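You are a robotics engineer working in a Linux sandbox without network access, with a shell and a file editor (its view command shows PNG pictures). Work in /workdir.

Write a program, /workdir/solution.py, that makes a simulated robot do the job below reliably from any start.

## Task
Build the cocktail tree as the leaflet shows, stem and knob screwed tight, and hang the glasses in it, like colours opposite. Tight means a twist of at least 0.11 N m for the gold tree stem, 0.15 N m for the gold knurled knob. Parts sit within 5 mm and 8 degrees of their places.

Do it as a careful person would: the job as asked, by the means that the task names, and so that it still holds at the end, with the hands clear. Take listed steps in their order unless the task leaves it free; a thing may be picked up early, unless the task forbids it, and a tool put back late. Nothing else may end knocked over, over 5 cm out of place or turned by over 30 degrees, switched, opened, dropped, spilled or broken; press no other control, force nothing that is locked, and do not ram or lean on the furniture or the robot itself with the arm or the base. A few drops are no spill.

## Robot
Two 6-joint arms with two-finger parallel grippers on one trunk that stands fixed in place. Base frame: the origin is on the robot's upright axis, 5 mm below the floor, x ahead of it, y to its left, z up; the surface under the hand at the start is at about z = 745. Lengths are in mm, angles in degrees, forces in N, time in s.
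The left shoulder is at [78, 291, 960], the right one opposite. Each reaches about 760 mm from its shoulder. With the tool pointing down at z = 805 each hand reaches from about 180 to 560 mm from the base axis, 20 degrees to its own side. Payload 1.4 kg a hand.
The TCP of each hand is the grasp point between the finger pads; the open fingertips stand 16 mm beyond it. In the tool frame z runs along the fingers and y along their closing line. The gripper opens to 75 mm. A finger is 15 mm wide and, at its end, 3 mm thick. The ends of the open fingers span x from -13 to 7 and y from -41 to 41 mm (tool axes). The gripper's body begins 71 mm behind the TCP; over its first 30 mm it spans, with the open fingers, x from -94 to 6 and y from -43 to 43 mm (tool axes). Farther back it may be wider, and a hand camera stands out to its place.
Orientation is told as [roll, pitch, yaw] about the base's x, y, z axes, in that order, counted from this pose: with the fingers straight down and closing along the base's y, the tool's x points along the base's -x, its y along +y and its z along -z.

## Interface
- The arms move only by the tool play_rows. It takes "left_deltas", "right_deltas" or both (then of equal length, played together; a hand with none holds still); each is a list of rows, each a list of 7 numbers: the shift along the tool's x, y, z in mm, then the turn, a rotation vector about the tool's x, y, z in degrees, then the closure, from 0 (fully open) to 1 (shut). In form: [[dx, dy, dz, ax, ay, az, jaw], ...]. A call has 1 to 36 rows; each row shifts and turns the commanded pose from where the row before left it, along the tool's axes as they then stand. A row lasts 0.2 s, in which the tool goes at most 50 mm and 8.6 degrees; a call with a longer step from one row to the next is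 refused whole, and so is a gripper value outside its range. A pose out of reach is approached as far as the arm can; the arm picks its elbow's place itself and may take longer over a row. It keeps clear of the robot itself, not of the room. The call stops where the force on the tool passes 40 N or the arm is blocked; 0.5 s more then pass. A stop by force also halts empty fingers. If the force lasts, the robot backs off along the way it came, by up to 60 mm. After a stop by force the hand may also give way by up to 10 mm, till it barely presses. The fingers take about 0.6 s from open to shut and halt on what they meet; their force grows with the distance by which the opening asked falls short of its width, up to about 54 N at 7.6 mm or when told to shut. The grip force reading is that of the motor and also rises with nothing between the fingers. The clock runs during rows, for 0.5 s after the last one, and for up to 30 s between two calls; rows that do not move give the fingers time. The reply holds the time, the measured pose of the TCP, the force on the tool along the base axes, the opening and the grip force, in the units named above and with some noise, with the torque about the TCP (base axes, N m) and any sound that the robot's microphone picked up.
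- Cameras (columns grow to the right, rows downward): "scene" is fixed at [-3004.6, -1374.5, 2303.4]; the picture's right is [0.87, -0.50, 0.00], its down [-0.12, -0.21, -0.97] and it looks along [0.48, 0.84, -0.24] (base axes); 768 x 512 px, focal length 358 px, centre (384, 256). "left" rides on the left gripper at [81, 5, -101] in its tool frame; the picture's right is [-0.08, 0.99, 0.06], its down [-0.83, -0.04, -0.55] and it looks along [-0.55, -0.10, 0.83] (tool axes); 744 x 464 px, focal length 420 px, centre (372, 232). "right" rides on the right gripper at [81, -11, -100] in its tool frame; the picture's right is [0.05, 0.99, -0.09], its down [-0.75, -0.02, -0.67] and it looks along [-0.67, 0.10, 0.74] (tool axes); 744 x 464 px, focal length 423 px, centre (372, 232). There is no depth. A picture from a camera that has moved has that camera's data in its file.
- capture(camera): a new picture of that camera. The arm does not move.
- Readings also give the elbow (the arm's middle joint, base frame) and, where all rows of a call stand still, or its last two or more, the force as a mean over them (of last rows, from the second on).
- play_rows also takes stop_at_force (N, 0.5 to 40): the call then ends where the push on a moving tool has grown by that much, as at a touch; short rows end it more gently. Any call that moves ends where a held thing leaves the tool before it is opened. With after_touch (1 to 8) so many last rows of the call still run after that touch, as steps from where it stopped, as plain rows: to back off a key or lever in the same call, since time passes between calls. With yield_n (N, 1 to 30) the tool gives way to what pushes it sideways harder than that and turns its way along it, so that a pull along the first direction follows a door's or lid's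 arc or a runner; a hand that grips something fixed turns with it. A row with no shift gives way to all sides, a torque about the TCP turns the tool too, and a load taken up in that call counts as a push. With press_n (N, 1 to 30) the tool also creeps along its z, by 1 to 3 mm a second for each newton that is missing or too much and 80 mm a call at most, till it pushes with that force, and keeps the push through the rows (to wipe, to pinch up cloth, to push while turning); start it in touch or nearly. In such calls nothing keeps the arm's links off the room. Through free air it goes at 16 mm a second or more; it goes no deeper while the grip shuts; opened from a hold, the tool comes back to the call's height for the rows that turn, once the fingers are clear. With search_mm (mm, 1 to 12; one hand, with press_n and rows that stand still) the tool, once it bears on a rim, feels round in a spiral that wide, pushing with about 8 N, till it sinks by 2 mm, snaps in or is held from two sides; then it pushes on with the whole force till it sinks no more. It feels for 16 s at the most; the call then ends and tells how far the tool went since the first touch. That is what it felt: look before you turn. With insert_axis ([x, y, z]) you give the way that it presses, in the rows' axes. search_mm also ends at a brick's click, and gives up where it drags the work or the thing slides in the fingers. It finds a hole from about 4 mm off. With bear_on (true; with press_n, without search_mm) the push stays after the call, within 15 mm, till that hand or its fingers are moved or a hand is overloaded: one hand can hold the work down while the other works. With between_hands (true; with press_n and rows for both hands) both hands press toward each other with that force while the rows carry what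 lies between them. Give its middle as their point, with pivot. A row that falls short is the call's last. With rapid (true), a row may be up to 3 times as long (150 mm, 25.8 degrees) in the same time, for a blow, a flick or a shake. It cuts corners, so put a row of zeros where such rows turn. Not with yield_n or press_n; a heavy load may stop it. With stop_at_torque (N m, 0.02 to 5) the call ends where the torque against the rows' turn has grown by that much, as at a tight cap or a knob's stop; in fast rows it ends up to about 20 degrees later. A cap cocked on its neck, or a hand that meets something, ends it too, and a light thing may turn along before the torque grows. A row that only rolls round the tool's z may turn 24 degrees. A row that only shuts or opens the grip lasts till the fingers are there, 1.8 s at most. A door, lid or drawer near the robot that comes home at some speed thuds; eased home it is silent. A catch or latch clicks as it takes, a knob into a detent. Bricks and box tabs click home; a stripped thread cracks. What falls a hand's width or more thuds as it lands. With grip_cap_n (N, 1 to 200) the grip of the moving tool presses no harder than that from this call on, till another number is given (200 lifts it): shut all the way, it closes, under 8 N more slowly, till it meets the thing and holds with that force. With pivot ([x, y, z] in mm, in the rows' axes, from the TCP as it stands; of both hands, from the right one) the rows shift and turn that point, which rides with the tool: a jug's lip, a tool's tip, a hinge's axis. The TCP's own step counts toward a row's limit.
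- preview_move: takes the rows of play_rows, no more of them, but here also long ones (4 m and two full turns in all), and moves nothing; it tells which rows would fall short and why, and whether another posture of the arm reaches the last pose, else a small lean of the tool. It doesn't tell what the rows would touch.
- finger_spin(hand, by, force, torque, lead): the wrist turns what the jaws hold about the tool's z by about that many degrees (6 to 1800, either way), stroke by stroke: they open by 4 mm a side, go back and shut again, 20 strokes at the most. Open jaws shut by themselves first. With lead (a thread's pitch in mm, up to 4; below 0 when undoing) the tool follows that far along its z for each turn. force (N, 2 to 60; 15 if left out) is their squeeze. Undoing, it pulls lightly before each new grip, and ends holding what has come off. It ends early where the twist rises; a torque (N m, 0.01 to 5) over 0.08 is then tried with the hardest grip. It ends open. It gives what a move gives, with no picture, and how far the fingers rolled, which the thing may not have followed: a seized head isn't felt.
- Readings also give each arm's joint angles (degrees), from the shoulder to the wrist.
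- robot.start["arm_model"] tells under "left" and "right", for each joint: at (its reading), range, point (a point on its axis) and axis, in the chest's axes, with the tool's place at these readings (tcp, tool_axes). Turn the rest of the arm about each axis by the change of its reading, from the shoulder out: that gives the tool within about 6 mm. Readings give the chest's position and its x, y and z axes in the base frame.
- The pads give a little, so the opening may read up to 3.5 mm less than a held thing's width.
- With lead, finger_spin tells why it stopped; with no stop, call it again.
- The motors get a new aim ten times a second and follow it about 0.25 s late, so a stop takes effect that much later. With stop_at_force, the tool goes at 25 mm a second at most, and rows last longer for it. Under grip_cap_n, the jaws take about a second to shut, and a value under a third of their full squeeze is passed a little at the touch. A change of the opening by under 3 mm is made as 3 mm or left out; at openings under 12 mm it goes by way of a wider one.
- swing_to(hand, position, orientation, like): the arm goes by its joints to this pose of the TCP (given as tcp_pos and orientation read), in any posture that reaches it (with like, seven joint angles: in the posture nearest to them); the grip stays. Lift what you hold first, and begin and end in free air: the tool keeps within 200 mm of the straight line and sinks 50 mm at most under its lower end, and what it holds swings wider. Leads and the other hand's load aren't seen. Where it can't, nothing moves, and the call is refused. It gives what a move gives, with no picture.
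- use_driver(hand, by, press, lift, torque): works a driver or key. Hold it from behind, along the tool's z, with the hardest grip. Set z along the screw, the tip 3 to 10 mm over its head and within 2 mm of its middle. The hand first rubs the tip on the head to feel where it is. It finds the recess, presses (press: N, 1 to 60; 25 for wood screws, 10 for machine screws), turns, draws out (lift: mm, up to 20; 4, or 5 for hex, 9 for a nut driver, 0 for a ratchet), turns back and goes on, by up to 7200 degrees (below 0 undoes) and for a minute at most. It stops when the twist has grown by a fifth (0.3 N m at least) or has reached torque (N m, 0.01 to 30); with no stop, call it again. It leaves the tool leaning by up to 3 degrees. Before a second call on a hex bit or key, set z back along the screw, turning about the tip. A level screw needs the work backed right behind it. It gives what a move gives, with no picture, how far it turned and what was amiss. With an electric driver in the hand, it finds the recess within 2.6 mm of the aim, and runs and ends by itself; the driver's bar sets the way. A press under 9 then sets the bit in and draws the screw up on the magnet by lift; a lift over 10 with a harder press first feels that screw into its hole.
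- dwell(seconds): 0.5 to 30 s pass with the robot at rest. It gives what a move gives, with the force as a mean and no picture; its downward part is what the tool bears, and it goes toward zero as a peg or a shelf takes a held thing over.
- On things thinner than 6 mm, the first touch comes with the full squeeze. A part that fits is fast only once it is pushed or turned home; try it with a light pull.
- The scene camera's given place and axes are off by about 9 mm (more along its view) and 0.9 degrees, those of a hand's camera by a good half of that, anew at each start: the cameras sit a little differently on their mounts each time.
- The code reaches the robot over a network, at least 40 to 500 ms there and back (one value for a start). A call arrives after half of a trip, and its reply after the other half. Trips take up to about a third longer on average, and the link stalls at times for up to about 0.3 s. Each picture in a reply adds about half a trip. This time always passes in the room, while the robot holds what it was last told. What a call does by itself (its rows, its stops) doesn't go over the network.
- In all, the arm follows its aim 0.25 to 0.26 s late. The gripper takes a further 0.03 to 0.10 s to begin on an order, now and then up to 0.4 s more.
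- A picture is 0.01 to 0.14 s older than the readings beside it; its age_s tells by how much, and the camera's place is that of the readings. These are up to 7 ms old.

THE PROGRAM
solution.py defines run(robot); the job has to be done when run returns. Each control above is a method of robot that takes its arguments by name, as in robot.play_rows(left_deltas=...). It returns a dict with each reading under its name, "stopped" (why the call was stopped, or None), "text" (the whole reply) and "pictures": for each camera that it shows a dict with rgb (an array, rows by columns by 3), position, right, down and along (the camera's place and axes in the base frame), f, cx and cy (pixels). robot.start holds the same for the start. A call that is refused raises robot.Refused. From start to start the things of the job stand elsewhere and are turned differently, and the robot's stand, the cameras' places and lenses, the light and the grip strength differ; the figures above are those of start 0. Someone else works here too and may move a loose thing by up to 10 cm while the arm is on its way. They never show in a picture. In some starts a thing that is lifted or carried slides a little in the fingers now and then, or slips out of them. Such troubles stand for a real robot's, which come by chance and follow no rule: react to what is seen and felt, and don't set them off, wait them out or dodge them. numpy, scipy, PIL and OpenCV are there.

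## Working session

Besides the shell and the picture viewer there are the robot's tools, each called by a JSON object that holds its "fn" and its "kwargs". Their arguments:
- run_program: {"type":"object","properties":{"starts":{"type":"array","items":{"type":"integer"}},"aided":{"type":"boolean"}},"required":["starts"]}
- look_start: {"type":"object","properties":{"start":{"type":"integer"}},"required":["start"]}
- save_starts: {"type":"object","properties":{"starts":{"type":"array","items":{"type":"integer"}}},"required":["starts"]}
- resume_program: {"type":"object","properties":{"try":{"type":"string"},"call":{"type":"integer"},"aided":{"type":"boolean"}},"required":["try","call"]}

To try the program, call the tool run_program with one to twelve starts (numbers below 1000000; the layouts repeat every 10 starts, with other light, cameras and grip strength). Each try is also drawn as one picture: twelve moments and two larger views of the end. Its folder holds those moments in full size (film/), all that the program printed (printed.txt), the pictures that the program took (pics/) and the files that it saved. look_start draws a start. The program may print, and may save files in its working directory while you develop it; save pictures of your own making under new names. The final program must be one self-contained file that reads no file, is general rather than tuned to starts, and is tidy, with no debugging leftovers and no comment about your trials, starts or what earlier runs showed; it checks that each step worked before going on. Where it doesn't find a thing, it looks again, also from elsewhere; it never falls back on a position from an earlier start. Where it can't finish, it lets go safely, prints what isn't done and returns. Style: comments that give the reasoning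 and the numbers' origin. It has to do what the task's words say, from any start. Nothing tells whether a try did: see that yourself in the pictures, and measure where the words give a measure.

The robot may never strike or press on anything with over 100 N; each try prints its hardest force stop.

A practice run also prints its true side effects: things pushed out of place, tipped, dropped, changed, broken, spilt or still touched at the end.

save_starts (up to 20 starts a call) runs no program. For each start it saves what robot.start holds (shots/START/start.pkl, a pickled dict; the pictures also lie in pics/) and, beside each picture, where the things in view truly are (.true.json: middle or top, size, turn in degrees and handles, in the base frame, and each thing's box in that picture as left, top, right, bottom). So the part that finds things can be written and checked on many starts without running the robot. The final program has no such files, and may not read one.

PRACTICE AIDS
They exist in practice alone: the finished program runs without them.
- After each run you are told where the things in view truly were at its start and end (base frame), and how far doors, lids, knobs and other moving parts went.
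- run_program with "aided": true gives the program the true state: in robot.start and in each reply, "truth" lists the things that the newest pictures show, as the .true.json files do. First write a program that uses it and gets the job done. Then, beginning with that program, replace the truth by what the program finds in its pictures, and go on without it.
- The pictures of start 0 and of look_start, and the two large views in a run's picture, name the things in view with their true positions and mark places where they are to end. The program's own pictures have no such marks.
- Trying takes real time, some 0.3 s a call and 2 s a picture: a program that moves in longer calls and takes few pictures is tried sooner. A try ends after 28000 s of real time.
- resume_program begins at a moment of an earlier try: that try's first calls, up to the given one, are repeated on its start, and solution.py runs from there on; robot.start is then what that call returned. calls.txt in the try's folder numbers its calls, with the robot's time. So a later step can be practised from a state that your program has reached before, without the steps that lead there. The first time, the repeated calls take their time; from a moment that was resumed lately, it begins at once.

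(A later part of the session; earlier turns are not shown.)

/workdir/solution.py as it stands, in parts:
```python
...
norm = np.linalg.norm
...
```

{"fn": "run_program", "kwargs": {"starts": [212,213,214,215]}}

```text
start 212: the program ran to its end; ended at 1393 s after 765 calls; force stops 0; side effects: none; picture: runs/065_start212/film.png
truly, at the start (base frame, mm): marble tree foot middle [470.0, -25.0, 754.0], turned -103.0 degrees; walnut hub middle [544.0, -291.0, 747.0], turned -41.0 degrees; gold tree branch middle [406.0, 397.0, 755.0], turned -141.0 degrees; purple cordial glass middle [522.0, -203.0, 771.0], turned 15.0 degrees; gold tree branch middle [189.0, 94.0, 739.0], turned -99.0 degrees; pink cordial glass middle [524.0, -426.0, 771.0], turned 4.0 degrees; gold tree branch middle [250.0, -18.0, 739.0], turned -11.0 degrees; purple cordial glass middle [401.0, -278.0, 771.0], turned 27.0 degrees; gold tree branch middle [575.0, 164.0, 739.0], turned 54.0 degrees; pink cordial glass middle [334.0, -305.0, 771.0], turned -163.0 degrees; gold tree stem middle [224.0, -231.0, 753.0], turned 47.0 degrees; gold knurled knob middle [333.0, -131.0, 745.0], turned 74.0 degrees; beech branch rest middle [378.0, 304.0, 746.0], turned -97.0 degrees
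truly, at the end (base frame, mm): marble tree foot middle [387.0, 52.0, 754.0], turned -93.0 degrees; walnut hub middle [387.0, 52.0, 897.0], turned -82.0 degrees; gold tree branch middle [455.0, 62.0, 906.0], turned 8.0 degrees; purple cordial glass middle [373.0, 153.0, 930.0], turned 5.0 degrees; gold tree branch middle [318.0, 42.0, 906.0], turned -172.0 degrees; pink cordial glass middle [287.0, 39.0, 931.0], turned 72.0 degrees; gold tree branch middle [397.0, -17.0, 906.0], turned -82.0 degrees; purple cordial glass middle [401.0, -47.0, 931.0], turned -160.0 degrees; gold tree branch middle [377.0, 120.0, 906.0], turned 98.0 degrees; pink cordial glass middle [486.0, 67.0, 930.0], turned -180.0 degrees; gold tree stem middle [387.0, 52.0, 842.0], turned -178.0 degrees; gold knurled knob middle [387.0, 52.0, 933.0], turned -134.0 degrees; beech branch rest middle [378.0, 304.0, 746.0], turned -97.0 degrees
Setback: the right arm was stopped on its way: stopped in row 1 (right hand): the held thing left the tool; the commanded pose is now the measured one.
The tree is built and the glasses hang in it.

start 213: the program ran to its end; ended at 1353 s after 761 calls; force stops 0; side effects: none; picture: runs/065_start213/film.png
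truly, at the start (base frame, mm): marble tree foot middle [506.0, -65.0, 754.0], turned -59.0 degrees; walnut hub middle [279.0, -339.0, 746.0], turned -72.0 degrees; gold tree branch middle [304.0, -59.0, 738.0], turned -76.0 degrees; purple cordial glass middle [227.0, -228.0, 770.0], turned -106.0 degrees; gold tree branch middle [479.0, 202.0, 754.0], turned 133.0 degrees; pink cordial glass middle [444.0, -467.0, 770.0], turned 121.0 degrees; gold tree branch middle [338.0, 315.0, 738.0], turned 56.0 degrees; purple cordial glass middle [536.0, -381.0, 770.0], turned -161.0 degrees; gold tree branch middle [308.0, 90.0, 738.0], turned -46.0 degrees; pink cordial glass middle [416.0, -304.0, 770.0], turned -164.0 degrees; gold tree stem middle [389.0, -164.0, 752.0], turned 110.0 degrees; gold knurled knob middle [534.0, 100.0, 745.0], turned 69.0 degrees; beech branch rest middle [493.0, 237.0, 745.0], turned -134.0 degrees
truly, at the end (base frame, mm): marble tree foot middle [435.0, -153.0, 754.0], turned -69.0 degrees; walnut hub middle [435.0, -153.0, 896.0], turned -23.0 degrees; gold tree branch middle [371.0, -125.0, 905.0], turned 157.0 degrees; purple cordial glass middle [528.0, -192.0, 930.0], turned -145.0 degrees; gold tree branch middle [407.0, -216.0, 905.0], turned -113.0 degrees; pink cordial glass middle [395.0, -244.0, 930.0], turned 129.0 degrees; gold tree branch middle [498.0, -180.0, 905.0], turned -23.0 degrees; purple cordial glass middle [342.0, -114.0, 930.0], turned 70.0 degrees; gold tree branch middle [462.0, -89.0, 905.0], turned 67.0 degrees; pink cordial glass middle [476.0, -61.0, 930.0], turned 102.0 degrees; gold tree stem middle [435.0, -153.0, 841.0], turned -9.0 degrees; gold knurled knob middle [435.0, -153.0, 932.0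], turned 84.0 degrees; beech branch rest middle [493.0, 237.0, 745.0], turned -134.0 degrees
Setback: the right arm was stopped on its way: stopped in row 5 (right hand): the held thing left the tool; the commanded pose is now the measured one.
The tree is built and the glasses hang in it.

start 214: the program ran to its end; ended at 1372 s after 786 calls; force stops 0; side effects: none; picture: runs/065_start214/film.png
truly, at the start (base frame, mm): marble tree foot middle [522.0, 205.0, 766.0], turned -112.0 degrees; walnut hub middle [378.0, 53.0, 759.0], turned -167.0 degrees; gold tree branch middle [505.0, 630.0, 768.0], turned -71.0 degrees; purple cordial glass middle [637.0, -103.0, 783.0], turned -51.0 degrees; gold tree branch middle [548.0, 534.0, 767.0], turned -12.0 degrees; pink cordial glass middle [617.0, -5.0, 783.0], turned 7.0 degrees; gold tree branch middle [377.0, 384.0, 751.0], turned 74.0 degrees; purple cordial glass middle [286.0, -119.0, 783.0], turned 84.0 degrees; gold tree branch middle [547.0, 471.0, 762.0], turned -176.0 degrees; pink cordial glass middle [430.0, -231.0, 783.0], turned 95.0 degrees; gold tree stem middle [659.0, 319.0, 765.0], turned 94.0 degrees; gold knurled knob middle [522.0, 77.0, 757.0], turned -38.0 degrees; beech branch rest middle [509.0, 508.0, 758.0], turned -102.0 degrees
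truly, at the end (base frame, mm): marble tree foot middle [446.0, 214.0, 766.0], turned -108.0 degrees; walnut hub middle [446.0, 214.0, 909.0], turned -147.0 degrees; gold tree branch middle [388.0, 176.0, 918.0], turned -147.0 degrees; purple cordial glass middle [392.0, 299.0, 942.0], turned -81.0 degrees; gold tree branch middle [408.0, 272.0, 918.0], turned 123.0 degrees; pink cordial glass middle [362.0, 160.0, 943.0], turned 53.0 degrees; gold tree branch middle [504.0, 252.0, 918.0], turned 33.0 degrees; purple cordial glass middle [502.0, 131.0, 943.0], turned 133.0 degrees; gold tree branch middle [484.0, 156.0, 918.0], turned -57.0 degrees; pink cordial glass middle [531.0, 269.0, 942.0], turned 99.0 degrees; gold tree stem middle [446.0, 214.0, 854.0], turned 110.0 degrees; gold knurled knob middle [446.0, 214.0, 945.0], turned -96.0 degrees; beech branch rest middle [507.0, 508.0, 758.0], turned -102.0 degrees; wooden muddler middle [342.0, -681.0, 808.0], turned -94.0 degrees
The tree is built and the glasses hang in it.

start 215: the program ran to its end; ended at 1779 s after 998 calls; force stops 0; side effects: none; picture: runs/065_start215/film.png
truly, at the start (base frame, mm): marble tree foot middle [560.0, 167.0, 763.0], turned 57.0 degrees; walnut hub middle [762.0, -198.0, 756.0], turned -116.0 degrees; gold tree branch middle [436.0, 346.0, 748.0], turned -79.0 degrees; purple cordial glass middle [474.0, -169.0, 780.0], turned 148.0 degrees; gold tree branch middle [577.0, 593.0, 748.0], turned -2.0 degrees; pink cordial glass middle [593.0, -183.0, 780.0], turned -149.0 degrees; gold tree branch middle [733.0, 369.0, 748.0], turned 22.0 degrees; purple cordial glass middle [519.0, -43.0, 780.0], turned -118.0 degrees; gold tree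 branch middle [774.0, 213.0, 748.0], turned 103.0 degrees; pink cordial glass middle [739.0, -332.0, 780.0], turned 149.0 degrees; gold tree stem middle [451.0, -299.0, 762.0], turned 144.0 degrees; gold knurled knob middle [744.0, 22.0, 754.0], turned -180.0 degrees; beech branch rest middle [573.0, 417.0, 755.0], turned -103.0 degrees
truly, at the end (base frame, mm): marble tree foot middle [442.0, 183.0, 763.0], turned 73.0 degrees; walnut hub middle [442.0, 183.0, 906.0], turned -155.0 degrees; gold tree branch middle [471.0, 120.0, 915.0], turned -65.0 degrees; purple cordial glass middle [485.0, 92.0, 940.0], turned 122.0 degrees; gold tree branch middle [379.0, 155.0, 915.0], turned -156.0 degrees; pink cordial glass middle [534.0, 225.0, 940.0], turned -7.0 degrees; gold tree branch middle [413.0, 247.0, 915.0], turned 115.0 degrees; purple cordial glass middle [401.0, 275.0, 940.0], turned -60.0 degrees; gold tree branch middle [505.0, 212.0, 915.0], turned 25.0 degrees; pink cordial glass middle [350.0, 143.0, 940.0], turned -81.0 degrees; gold tree stem middle [442.0, 183.0, 851.0], turned -13.0 degrees; gold knurled knob middle [442.0, 183.0, 942.0], turned 124.0 degrees
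Setback: the left arm was stopped on its way: stopped in row 9 (left hand): the held thing left the tool; the commanded pose is now the measured one.
Setback: the right arm was stopped on its way: stopped in row 4 (right hand): the held thing left the tool; the commanded pose is now the measured one.
Setback: the branch cannot be taken as planned.
The tree is built and the glasses hang in it.
```

{"fn": "run_program", "kwargs": {"starts": [216,217,218,219]}}

```text
start 216: the program ran to its end; ended at 1224 s after 669 calls; force stops 0; side effects: none; picture: runs/066_start216/film.png
truly, at the start (base frame, mm): marble tree foot middle [462.0, 269.0, 768.0], turned -70.0 degrees; walnut hub middle [290.0, 52.0, 761.0], turned -5.0 degrees; gold tree branch middle [334.0, 588.0, 767.0], turned -81.0 degrees; purple cordial glass middle [374.0, -109.0, 785.0], turned -23.0 degrees; gold tree branch middle [463.0, 723.0, 753.0], turned -135.0 degrees; pink cordial glass middle [584.0, 53.0, 785.0], turned -58.0 degrees; gold tree branch middle [536.0, 475.0, 753.0], turned 129.0 degrees; purple cordial glass middle [480.0, 65.0, 785.0], turned 163.0 degrees; gold tree branch middle [220.0, 491.0, 753.0], turned 180.0 degrees; pink cordial glass middle [466.0, -121.0, 785.0], turned -35.0 degrees; gold tree stem middle [270.0, 278.0, 767.0], turned 118.0 degrees; gold knurled knob middle [265.0, 147.0, 759.0], turned -67.0 degrees; beech branch rest middle [380.0, 531.0, 760.0], turned -105.0 degrees
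truly, at the end (base frame, mm): marble tree foot middle [462.0, 270.0, 768.0], turned -71.0 degrees; walnut hub middle [462.0, 270.0, 911.0], turned 40.0 degrees; gold tree branch middle [507.0, 217.0, 919.0], turned -50.0 degrees; purple cordial glass middle [539.0, 334.0, 944.0], turned 18.0 degrees; gold tree branch middle [409.0, 226.0, 920.0], turned -140.0 degrees; pink cordial glass middle [398.0, 347.0, 944.0], turned 28.0 degrees; gold tree branch middle [417.0, 323.0, 919.0], turned 130.0 degrees; purple cordial glass middle [386.0, 206.0, 944.0], turned 69.0 degrees; gold tree branch middle [515.0, 315.0, 919.0], turned 40.0 degrees; pink cordial glass middle [528.0, 194.0, 944.0], turned -43.0 degrees; gold tree stem middle [462.0, 270.0, 856.0], turned 125.0 degrees; gold knurled knob middle [462.0, 270.0, 946.0], turned -101.0 degrees; beech branch rest middle [380.0, 531.0, 760.0], turned -105.0 degrees; wooden muddler middle [431.0, -648.0, 810.0], turned -84.0 degrees
Setback: the branch is not where it was.
The tree is built and the glasses hang in it.

start 217: the program ran to its end; ended at 1442 s after 892 calls; force stops 0; side effects: none; picture: runs/066_start217/film.png
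truly, at the start (base frame, mm): marble tree foot middle [698.0, 43.0, 764.0], turned -92.0 degrees; walnut hub middle [515.0, 59.0, 757.0], turned 5.0 degrees; gold tree branch middle [820.0, 482.0, 749.0], turned -1.0 degrees; purple cordial glass middle [620.0, -117.0, 781.0], turned 98.0 degrees; gold tree branch middle [491.0, 223.0, 749.0], turned -117.0 degrees; pink cordial glass middle [766.0, -139.0, 781.0], turned -82.0 degrees; purple cordial glass middle [506.0, -136.0, 781.0], turned -48.0 degrees; gold tree branch middle [543.0, 409.0, 749.0], turned 126.0 degrees; pink cordial glass middle [566.0, -349.0, 781.0], turned -43.0 degrees; gold tree stem middle [647.0, -208.0, 763.0], turned 55.0 degrees; gold knurled knob middle [505.0, -42.0, 755.0], turned -158.0 degrees
truly, at the end (base frame, mm): marble tree foot middle [476.0, 215.0, 764.0], turned -76.0 degrees; walnut hub middle [475.0, 215.0, 907.0], turned -146.0 degrees; gold tree branch middle [514.0, 157.0, 916.0], turned -56.0 degrees; purple cordial glass middle [420.0, 299.0, 941.0], turned 162.0 degrees; gold tree branch middle [533.0, 254.0, 916.0], turned 34.0 degrees; pink cordial glass middle [392.0, 160.0, 941.0], turned -2.0 degrees; gold tree branch middle [437.0, 273.0, 916.0], turned 123.0 degrees; purple cordial glass middle [532.0, 131.0, 940.0], turned -65.0 degrees; gold tree branch middle [417.0, 177.0, 916.0], turned -146.0 degrees; pink cordial glass middle [559.0, 272.0, 940.0], turned 20.0 degrees; gold tree stem middle [476.0, 215.0, 852.0], turned -113.0 degrees; gold knurled knob middle [476.0, 215.0, 943.0], turned -167.0 degrees
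The tree is built and the glasses hang in it.

start 218: the program ran to its end; ended at 1327 s after 720 calls; force stops 0; side effects: none; picture: runs/066_start218/film.png
truly, at the start (base frame, mm): marble tree foot middle [465.0, 58.0, 760.0], turned -79.0 degrees; walnut hub middle [658.0, -134.0, 753.0], turned 60.0 degrees; gold tree branch middle [419.0, 404.0, 761.0], turned -150.0 degrees; purple cordial glass middle [494.0, -143.0, 777.0], turned -10.0 degrees; gold tree branch middle [567.0, 257.0, 745.0], turned 100.0 degrees; pink cordial glass middle [307.0, -130.0, 777.0], turned 68.0 degrees; gold tree branch middle [287.0, 198.0, 745.0], turned -88.0 degrees; purple cordial glass middle [635.0, -30.0, 777.0], turned 65.0 degrees; gold tree branch middle [460.0, 253.0, 761.0], turned 162.0 degrees; pink cordial glass middle [479.0, -291.0, 777.0], turned 55.0 degrees; gold tree stem middle [702.0, -321.0, 759.0], turned 142.0 degrees; gold knurled knob middle [289.0, 71.0, 751.0], turned -97.0 degrees; beech branch rest middle [425.0, 374.0, 752.0], turned -67.0 degrees
truly, at the end (base frame, mm): marble tree foot middle [428.0, 132.0, 760.0], turned -75.0 degrees; walnut hub middle [428.0, 132.0, 903.0], turned 21.0 degrees; gold tree branch middle [363.0, 108.0, 911.0], turned -159.0 degrees; purple cordial glass middle [523.0, 168.0, 936.0], turned 41.0 degrees; gold tree branch middle [404.0, 197.0, 911.0], turned 110.0 degrees; pink cordial glass middle [465.0, 37.0, 936.0], turned 134.0 degrees; gold tree branch middle [453.0, 67.0, 911.0], turned -69.0 degrees; purple cordial glass middle [334.0, 97.0, 936.0], turned 131.0 degrees; gold tree branch middle [493.0, 157.0, 911.0], turned 21.0 degrees; pink cordial glass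 middle [394.0, 227.0, 936.0], turned 11.0 degrees; gold knurled knob middle [428.0, 132.0, 938.0], turned 14.0 degrees
Setback: the branch cannot be taken as planned.
The tree is built and the glasses hang in it.

start 219: the program ran to its end; ended at 1233 s after 788 calls; force stops 0; side effects: none; picture: runs/066_start219/film.png
truly, at the start (base frame, mm): marble tree foot middle [553.0, 147.0, 755.0], turned -89.0 degrees; walnut hub middle [349.0, -51.0, 748.0], turned 132.0 degrees; gold tree branch middle [416.0, 554.0, 740.0], turned -168.0 degrees; purple cordial glass middle [638.0, -31.0, 772.0], turned -3.0 degrees; gold tree branch middle [424.0, 407.0, 754.0], turned 28.0 degrees; pink cordial glass middle [336.0, -161.0, 772.0], turned -112.0 degrees; gold tree branch middle [352.0, 120.0, 740.0], turned -36.0 degrees; purple cordial glass middle [549.0, -21.0, 772.0], turned 83.0 degrees; gold tree branch middle [610.0, 353.0, 740.0], turned 47.0 degrees; pink cordial glass middle [405.0, -225.0, 772.0], turned -94.0 degrees; gold tree stem middle [480.0, -130.0, 754.0], turned -94.0 degrees; gold knurled knob middle [354.0, 210.0, 746.0], turned -11.0 degrees; beech branch rest middle [504.0, 403.0, 747.0], turned -117.0 degrees
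truly, at the end (base frame, mm): marble tree foot middle [429.0, 93.0, 755.0], turned -95.0 degrees; walnut hub middle [429.0, 93.0, 898.0], turned 106.0 degrees; gold tree branch middle [410.0, 160.0, 907.0], turned 106.0 degrees; purple cordial glass middle [401.0, 191.0, 931.0], turned -26.0 degrees; gold tree branch middle [448.0, 27.0, 907.0], turned -74.0 degrees; pink cordial glass middle [526.0, 122.0, 931.0], turned -84.0 degrees; gold tree branch middle [496.0, 112.0, 907.0], turned 16.0 degrees; purple cordial glass middle [457.0, -3.0, 931.0], turned -18.0 degrees; gold tree branch middle [362.0, 75.0, 907.0], turned -164.0 degrees; pink cordial glass middle [332.0, 67.0, 932.0], turned 24.0 degrees; gold tree stem middle [429.0, 93.0, 843.0], turned 144.0 degrees; gold knurled knob middle [429.0, 93.0, 933.0], turned -154.0 degrees; beech branch rest middle [504.0, 403.0, 747.0], turned -117.0 degrees
The tree is built and the glasses hang in it.
```

```bash
cd /workdir && ls runs/066_start218 runs/066_start218/film | head -40; md5sum solution.py runs/06[456]_start*/solution.py 2>/dev/null | awk '{print $1}' | sort | uniq -c
echo ---; grep -nE "^(import|from) " solution.py
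echo ---; grep -nE "open\(|pickle|imwrite|\.save\(|np\.load|truth|TODO|debug|DEBUG" solution.py
echo ---; grep -nE "print\(" solution.py
echo ---; grep -niE "#.*\b(trial|run [0-9]|start [0-9]|earlier run|layout|practice)\b" solution.py
python3 -m py_compile solution.py && echo compiled
cat > /tmp/chk.py <<'E'
import numpy as np
# foot, hub(+turn), stem, knob, branches(+turn), purple, pink
R={
212:([387,52,754],[387,52,897,-82],[387,52,842],[387,52,933],[[455,62,906,8],[318,42,906,-172],[397,-17,906,-82],[377,120,906,98]],[[373,153,930],[401,-47,931]],[[287,39,931],[486,67,930]]),
213:([435,-153,754],[435,-153,896,-23],[435,-153,841],[435,-153,932],[[371,-125,905,157],[407,-216,905,-113],[498,-180,905,-23],[462,-89,905,67]],[[528,-192,930],[342,-114,930]],[[395,-244,930],[476,-61,930]]),
214:([446,214,766],[446,214,909,-147],[446,214,854],[446,214,945],[[388,176,918,-147],[408,272,918,123],[504,252,918,33],[484,156,918,-57]],[[392,299,942],[502,131,943]],[[362,160,943],[531,269,942]]),
215:([442,183,763],[442,183,906,-155],[442,183,851],[442,183,942],[[471,120,915,-65],[379,155,915,-156],[413,247,915,115],[505,212,915,25]],[[485,92,940],[401,275,940]],[[534,225,940],[350,143,940]]),
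216:([462,270,768],[462,270,911,40],[462,270,856],[462,270,946],[[507,217,919,-50],[409,226,920,-140],[417,323,919,130],[515,315,919,40]],[[539,334,944],[386,206,944]],[[398,347,944],[528,194,944]]),
217:([476,215,764],[475,215,907,-146],[476,215,852],[476,215,943],[[514,157,916,-56],[533,254,916,34],[437,273,916,123],[417,177,916,-146]],[[420,299,941],[532,131,940]],[[392,160,941],[559,272,940]]),
218:([428,132,760],[428,132,903,21],None,[428,132,938],[[363,108,911,-159],[404,197,911,110],[453,67,911,-69],[493,157,911,21]],[[523,168,936],[334,97,936]],[[465,37,936],[394,227,936]]),
219:([429,93,755],[429,93,898,106],[429,93,843],[429,93,933],[[410,160,907,106],[448,27,907,-74],[496,112,907,16],[362,75,907,-164]],[[401,191,931],[457,-3,931]],[[526,122,931],[332,67,932]]),
}
for s,(f,h,st,k,B,P,K) in R.items():
    f=np.array(f,float); e=[]; a=[]
    for p,z in((h[:3],143),(st,88),(k,178)):
        if p: e.append(np.linalg.norm(p-f-[0,0,z]))
    def slot(p,r,z):
        d=[np.linalg.norm(p-f-[r*np.cos(t),r*np.sin(t),z]) for t in np.radians(h[3]+90*np.arange(4))]
        e.append(min(d)); return int(np.argmin(d))
    sb=[slot(np.array(b[:3]),69,151) for b in B]
    a=[abs((b[3]-h[3]-90*i+180)%360-180) for b,i in zip(B,sb)]
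    sp=[slot(np.array(p),101,176) for p in P]; sk=[slot(np.array(p),101,176) for p in K]
    print(s,'worst mm %.1f'%max(e),'worst deg',max(a),'branches',sorted(sb),'opposite',abs(sp[0]-sp[1])==2 and abs(sk[0]-sk[1])==2)
E
python3 /tmp/chk.py
```

```text
runs/066_start218:
calls.txt
film
film.png
pics
printed.txt
solution.py

runs/066_start218/film:
00_0s.png
01_44s.png
02_96s.png
03_142s.png
04_222s.png
05_308s.png
06_481s.png
07_666s.png
08_824s.png
09_970s.png
10_1194s.png
11_1327s.png
     13 bcf5b7f071c590026d8073105c149789
---
5:import collections
6:import copy
7:import functools
8:import itertools
10:import cv2
11:import numpy as np
12:from scipy import ndimage
13:from scipy.sparse.csgraph import dijkstra
14:from scipy.spatial import ConvexHull, cKDTree
15:from scipy.spatial.transform import Rotation
---
1420:    def open(self, arm, opening):
2002:        self.open(arm, opening_for(max(width, arm.opening)))
2560:            self.open(arm, opening_for(screw.width + 10))
---
2663:        print(f"Setback: {trouble}.")
2681:        print("Not done: " + "; ".join(faults) + "." if faults else "The tree is built and the glasses hang in it.")
---
compiled
212 worst mm 1.5 worst deg 0 branches [0, 1, 2, 3] opposite True
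213 worst mm 2.0 worst deg 0 branches [0, 1, 2, 3] opposite True
214 worst mm 2.2 worst deg 0 branches [0, 1, 2, 3] opposite True
215 worst mm 2.9 worst deg 1 branches [0, 1, 2, 3] opposite True
216 worst mm 1.7 worst deg 0 branches [0, 1, 2, 3] opposite True
217 worst mm 2.1 worst deg 1 branches [0, 1, 2, 3] opposite True
218 worst mm 2.3 worst deg 1 branches [0, 1, 2, 3] opposite True
219 worst mm 2.1 worst deg 0 branches [0, 1, 2, 3] opposite True
```

```bash
cd /workdir && sed -n 1,40p solution.py; grep -n "TIGHT\|0\.11\|0\.15" solution.py | head -20; for d in runs/06[456]_start*; do echo "== $d"; cat $d/printed.txt; done
```

```text
"""Builds the cocktail tree and hangs the glasses in it.

Lengths are in mm and angles in degrees unless a name says otherwise. Poses are 4 x 4 matrices.
"""
import collections
import copy
import functools
import itertools

import cv2
import numpy as np
from scipy import ndimage
from scipy.sparse.csgraph import dijkstra
from scipy.spatial import ConvexHull, cKDTree
from scipy.spatial.transform import Rotation

# ======================================================================================================
# Geometry
# ======================================================================================================

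X, Y, Z = np.eye(3)
DEG = np.pi / 180
norm = np.linalg.norm


def unit(v):
    v = np.asarray(v, float)
    return v / (norm(v, axis=-1, keepdims=True) + 1e-12)


def rot(vector):
    """Rotation matrix of a rotation vector."""
    return cv2.Rodrigues(np.asarray(vector, float) * DEG)[0]


def rotvec(R):
    return Rotation.from_matrix(R[:3, :3]).as_rotvec() / DEG


def angle_between(a, b):
201:        keep = contour | (np.minimum(first, second) > 0.15) & ((c[:, 6:9] * c[:, 9:12]).sum(1) < 0.3)
359:        brown = ramp(shade, 0.4, 0.2) * ramp(20 - abs(hue - 67), 0, 8) * ramp(self.chroma, 0.38, 0.15)
494:ERROR_SPREAD = np.r_[7, 7, 7, 1, 1, 1.5, 1.5, 1.5, 2, 2, 2, 0, 0.15, 0.2, 0.8, 0.8, 0, [1.2] * 6, [0.5] * 6]
700:            self.enter(arm, np.diag(np.r_[ERROR_SPREAD, [0.5] * 3, [0.15] * 3] ** 2))
833:        # What the error model leaves over (about 0.5 mm and 0.15 degrees) is remembered only for nearby postures.
839:        self.P[np.ix_(wobble, wobble)] += (1 - memory ** 2) * spread(0.6, 0.15)
903:                                       for maps, share in ((self.picture.maps, 0.15), (self.picture.may_be, 0.33)))
919:        if outline.outer.sum() < 20 or showing < 0.15:
1072:        return table[::2, ::2][around].mean() > 0.15
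1980:        self.world.loosen(thing, about_pads(thing.local, (0.5, 0.15, 0.5), (0.3, 1.2, 0.3)))
2114:SCREWS = {STEM: Screw(11, 5, 1.25, 119, 36, 21, 0.11), KNOB: Screw(10, 5.5, 0.9, 28, 22.2, 200, 0.15)}
== runs/064_start208
The tree is built and the glasses hang in it.
== runs/064_start209
The tree is built and the glasses hang in it.
== runs/064_start210
Setback: the knob is not where it was.
The tree is built and the glasses hang in it.
== runs/064_start211
Setback: the left hand was held up by something.
Setback: the fingers did not close properly on the branch.
Setback: the branch cannot be taken as planned.
The tree is built and the glasses hang in it.
== runs/065_start212
Setback: the right arm was stopped on its way: stopped in row 1 (right hand): the held thing left the tool; the commanded pose is now the measured one.
The tree is built and the glasses hang in it.
== runs/065_start213
Setback: the right arm was stopped on its way: stopped in row 5 (right hand): the held thing left the tool; the commanded pose is now the measured one.
The tree is built and the glasses hang in it.
== runs/065_start214
The tree is built and the glasses hang in it.
== runs/065_start215
Setback: the left arm was stopped on its way: stopped in row 9 (left hand): the held thing left the tool; the commanded pose is now the measured one.
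Setback: the right arm was stopped on its way: stopped in row 4 (right hand): the held thing left the tool; the commanded pose is now the measured one.
Setback: the branch cannot be taken as planned.
The tree is built and the glasses hang in it.
== runs/066_start216
Setback: the branch is not where it was.
The tree is built and the glasses hang in it.
== runs/066_start217
The tree is built and the glasses hang in it.
== runs/066_start218
Setback: the branch cannot be taken as planned.
The tree is built and the glasses hang in it.
== runs/066_start219
The tree is built and the glasses hang in it.
```

```bash
cd /workdir && md5sum solution.py runs/066_start219/solution.py; head -c 600 runs/066_start219/calls.txt; echo; grep -c . runs/066_start219/calls.txt; grep -n -iE "torque|finger_spin" runs/066_start219/calls.txt | cut -c1-200 | tail -8; echo; grep -n "tight" solution.py | cut -c1-170 | head -30; ls runs/065_start212/pics | wc -l
```

```text
bcf5b7f071c590026d8073105c149789  solution.py
bcf5b7f071c590026d8073105c149789  runs/066_start219/solution.py
1 6.8 s play_rows
2 7.7 s swing_to
3 10.9 s play_rows
4 11.1 s capture
5 16.6 s play_rows
6 17.5 s swing_to
7 20.0 s play_rows
8 20.1 s capture
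9 23.0 s play_rows
10 23.1 s capture
11 26.2 s play_rows
12 26.3 s capture
13 32.1 s play_rows
14 33.0 s swing_to
15 35.9 s play_rows
16 36.0 s capture
17 37.9 s play_rows
18 39.2 s play_rows
19 40.4 s play_rows
20 41.9 s play_rows
21 42.1 s capture
22 46.2 s play_rows
23 46.4 s capture
24 48.0 s play_rows
25 49.5 s play_rows
26 50.6 s play_rows
27 52.1 s play_rows
28 52.2 s capture
29 57.1 s play_rows
30 57.3 s capture
31 59.1 s play_rows
32 60.2 s pl
788

2112:# the task's `tight`, and so guard the thread.
2113:Screw = collections.namedtuple("Screw", "entry thread lead head width grip tight")
2125:        self.slack = collections.Counter()  # how often a screwed part was not felt to get tight
2521:        """Sets the stem or the knob on its thread, unless it stands there already, and screws it tight."""
2541:            tight = self.tighten(arm, pinch, screw)
2550:        self.slack[thing.kind] = 0 if tight else self.slack[thing.kind] + 1
2553:            raise Trouble(f"the {thing.kind.name} was not felt to get tight")
2555:    def tighten(self, arm, pinch, screw):
2556:        """Turns a screw by half a turn for each grip; returns whether it got tight."""
2572:            twist = self.run_down(arm, shifted(axis, lag), screw.tight + TWIST_MARGIN)
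2575:                grip = min(200, 1.3 * grip)  # if it is not tight yet, the fingers have slipped
2576:            if twist > screw.tight + TWIST_MARGIN:
2679:        faults = [f"the {kind.name} was not felt to get tight" for kind, count in self.slack.items() if count]
308
```

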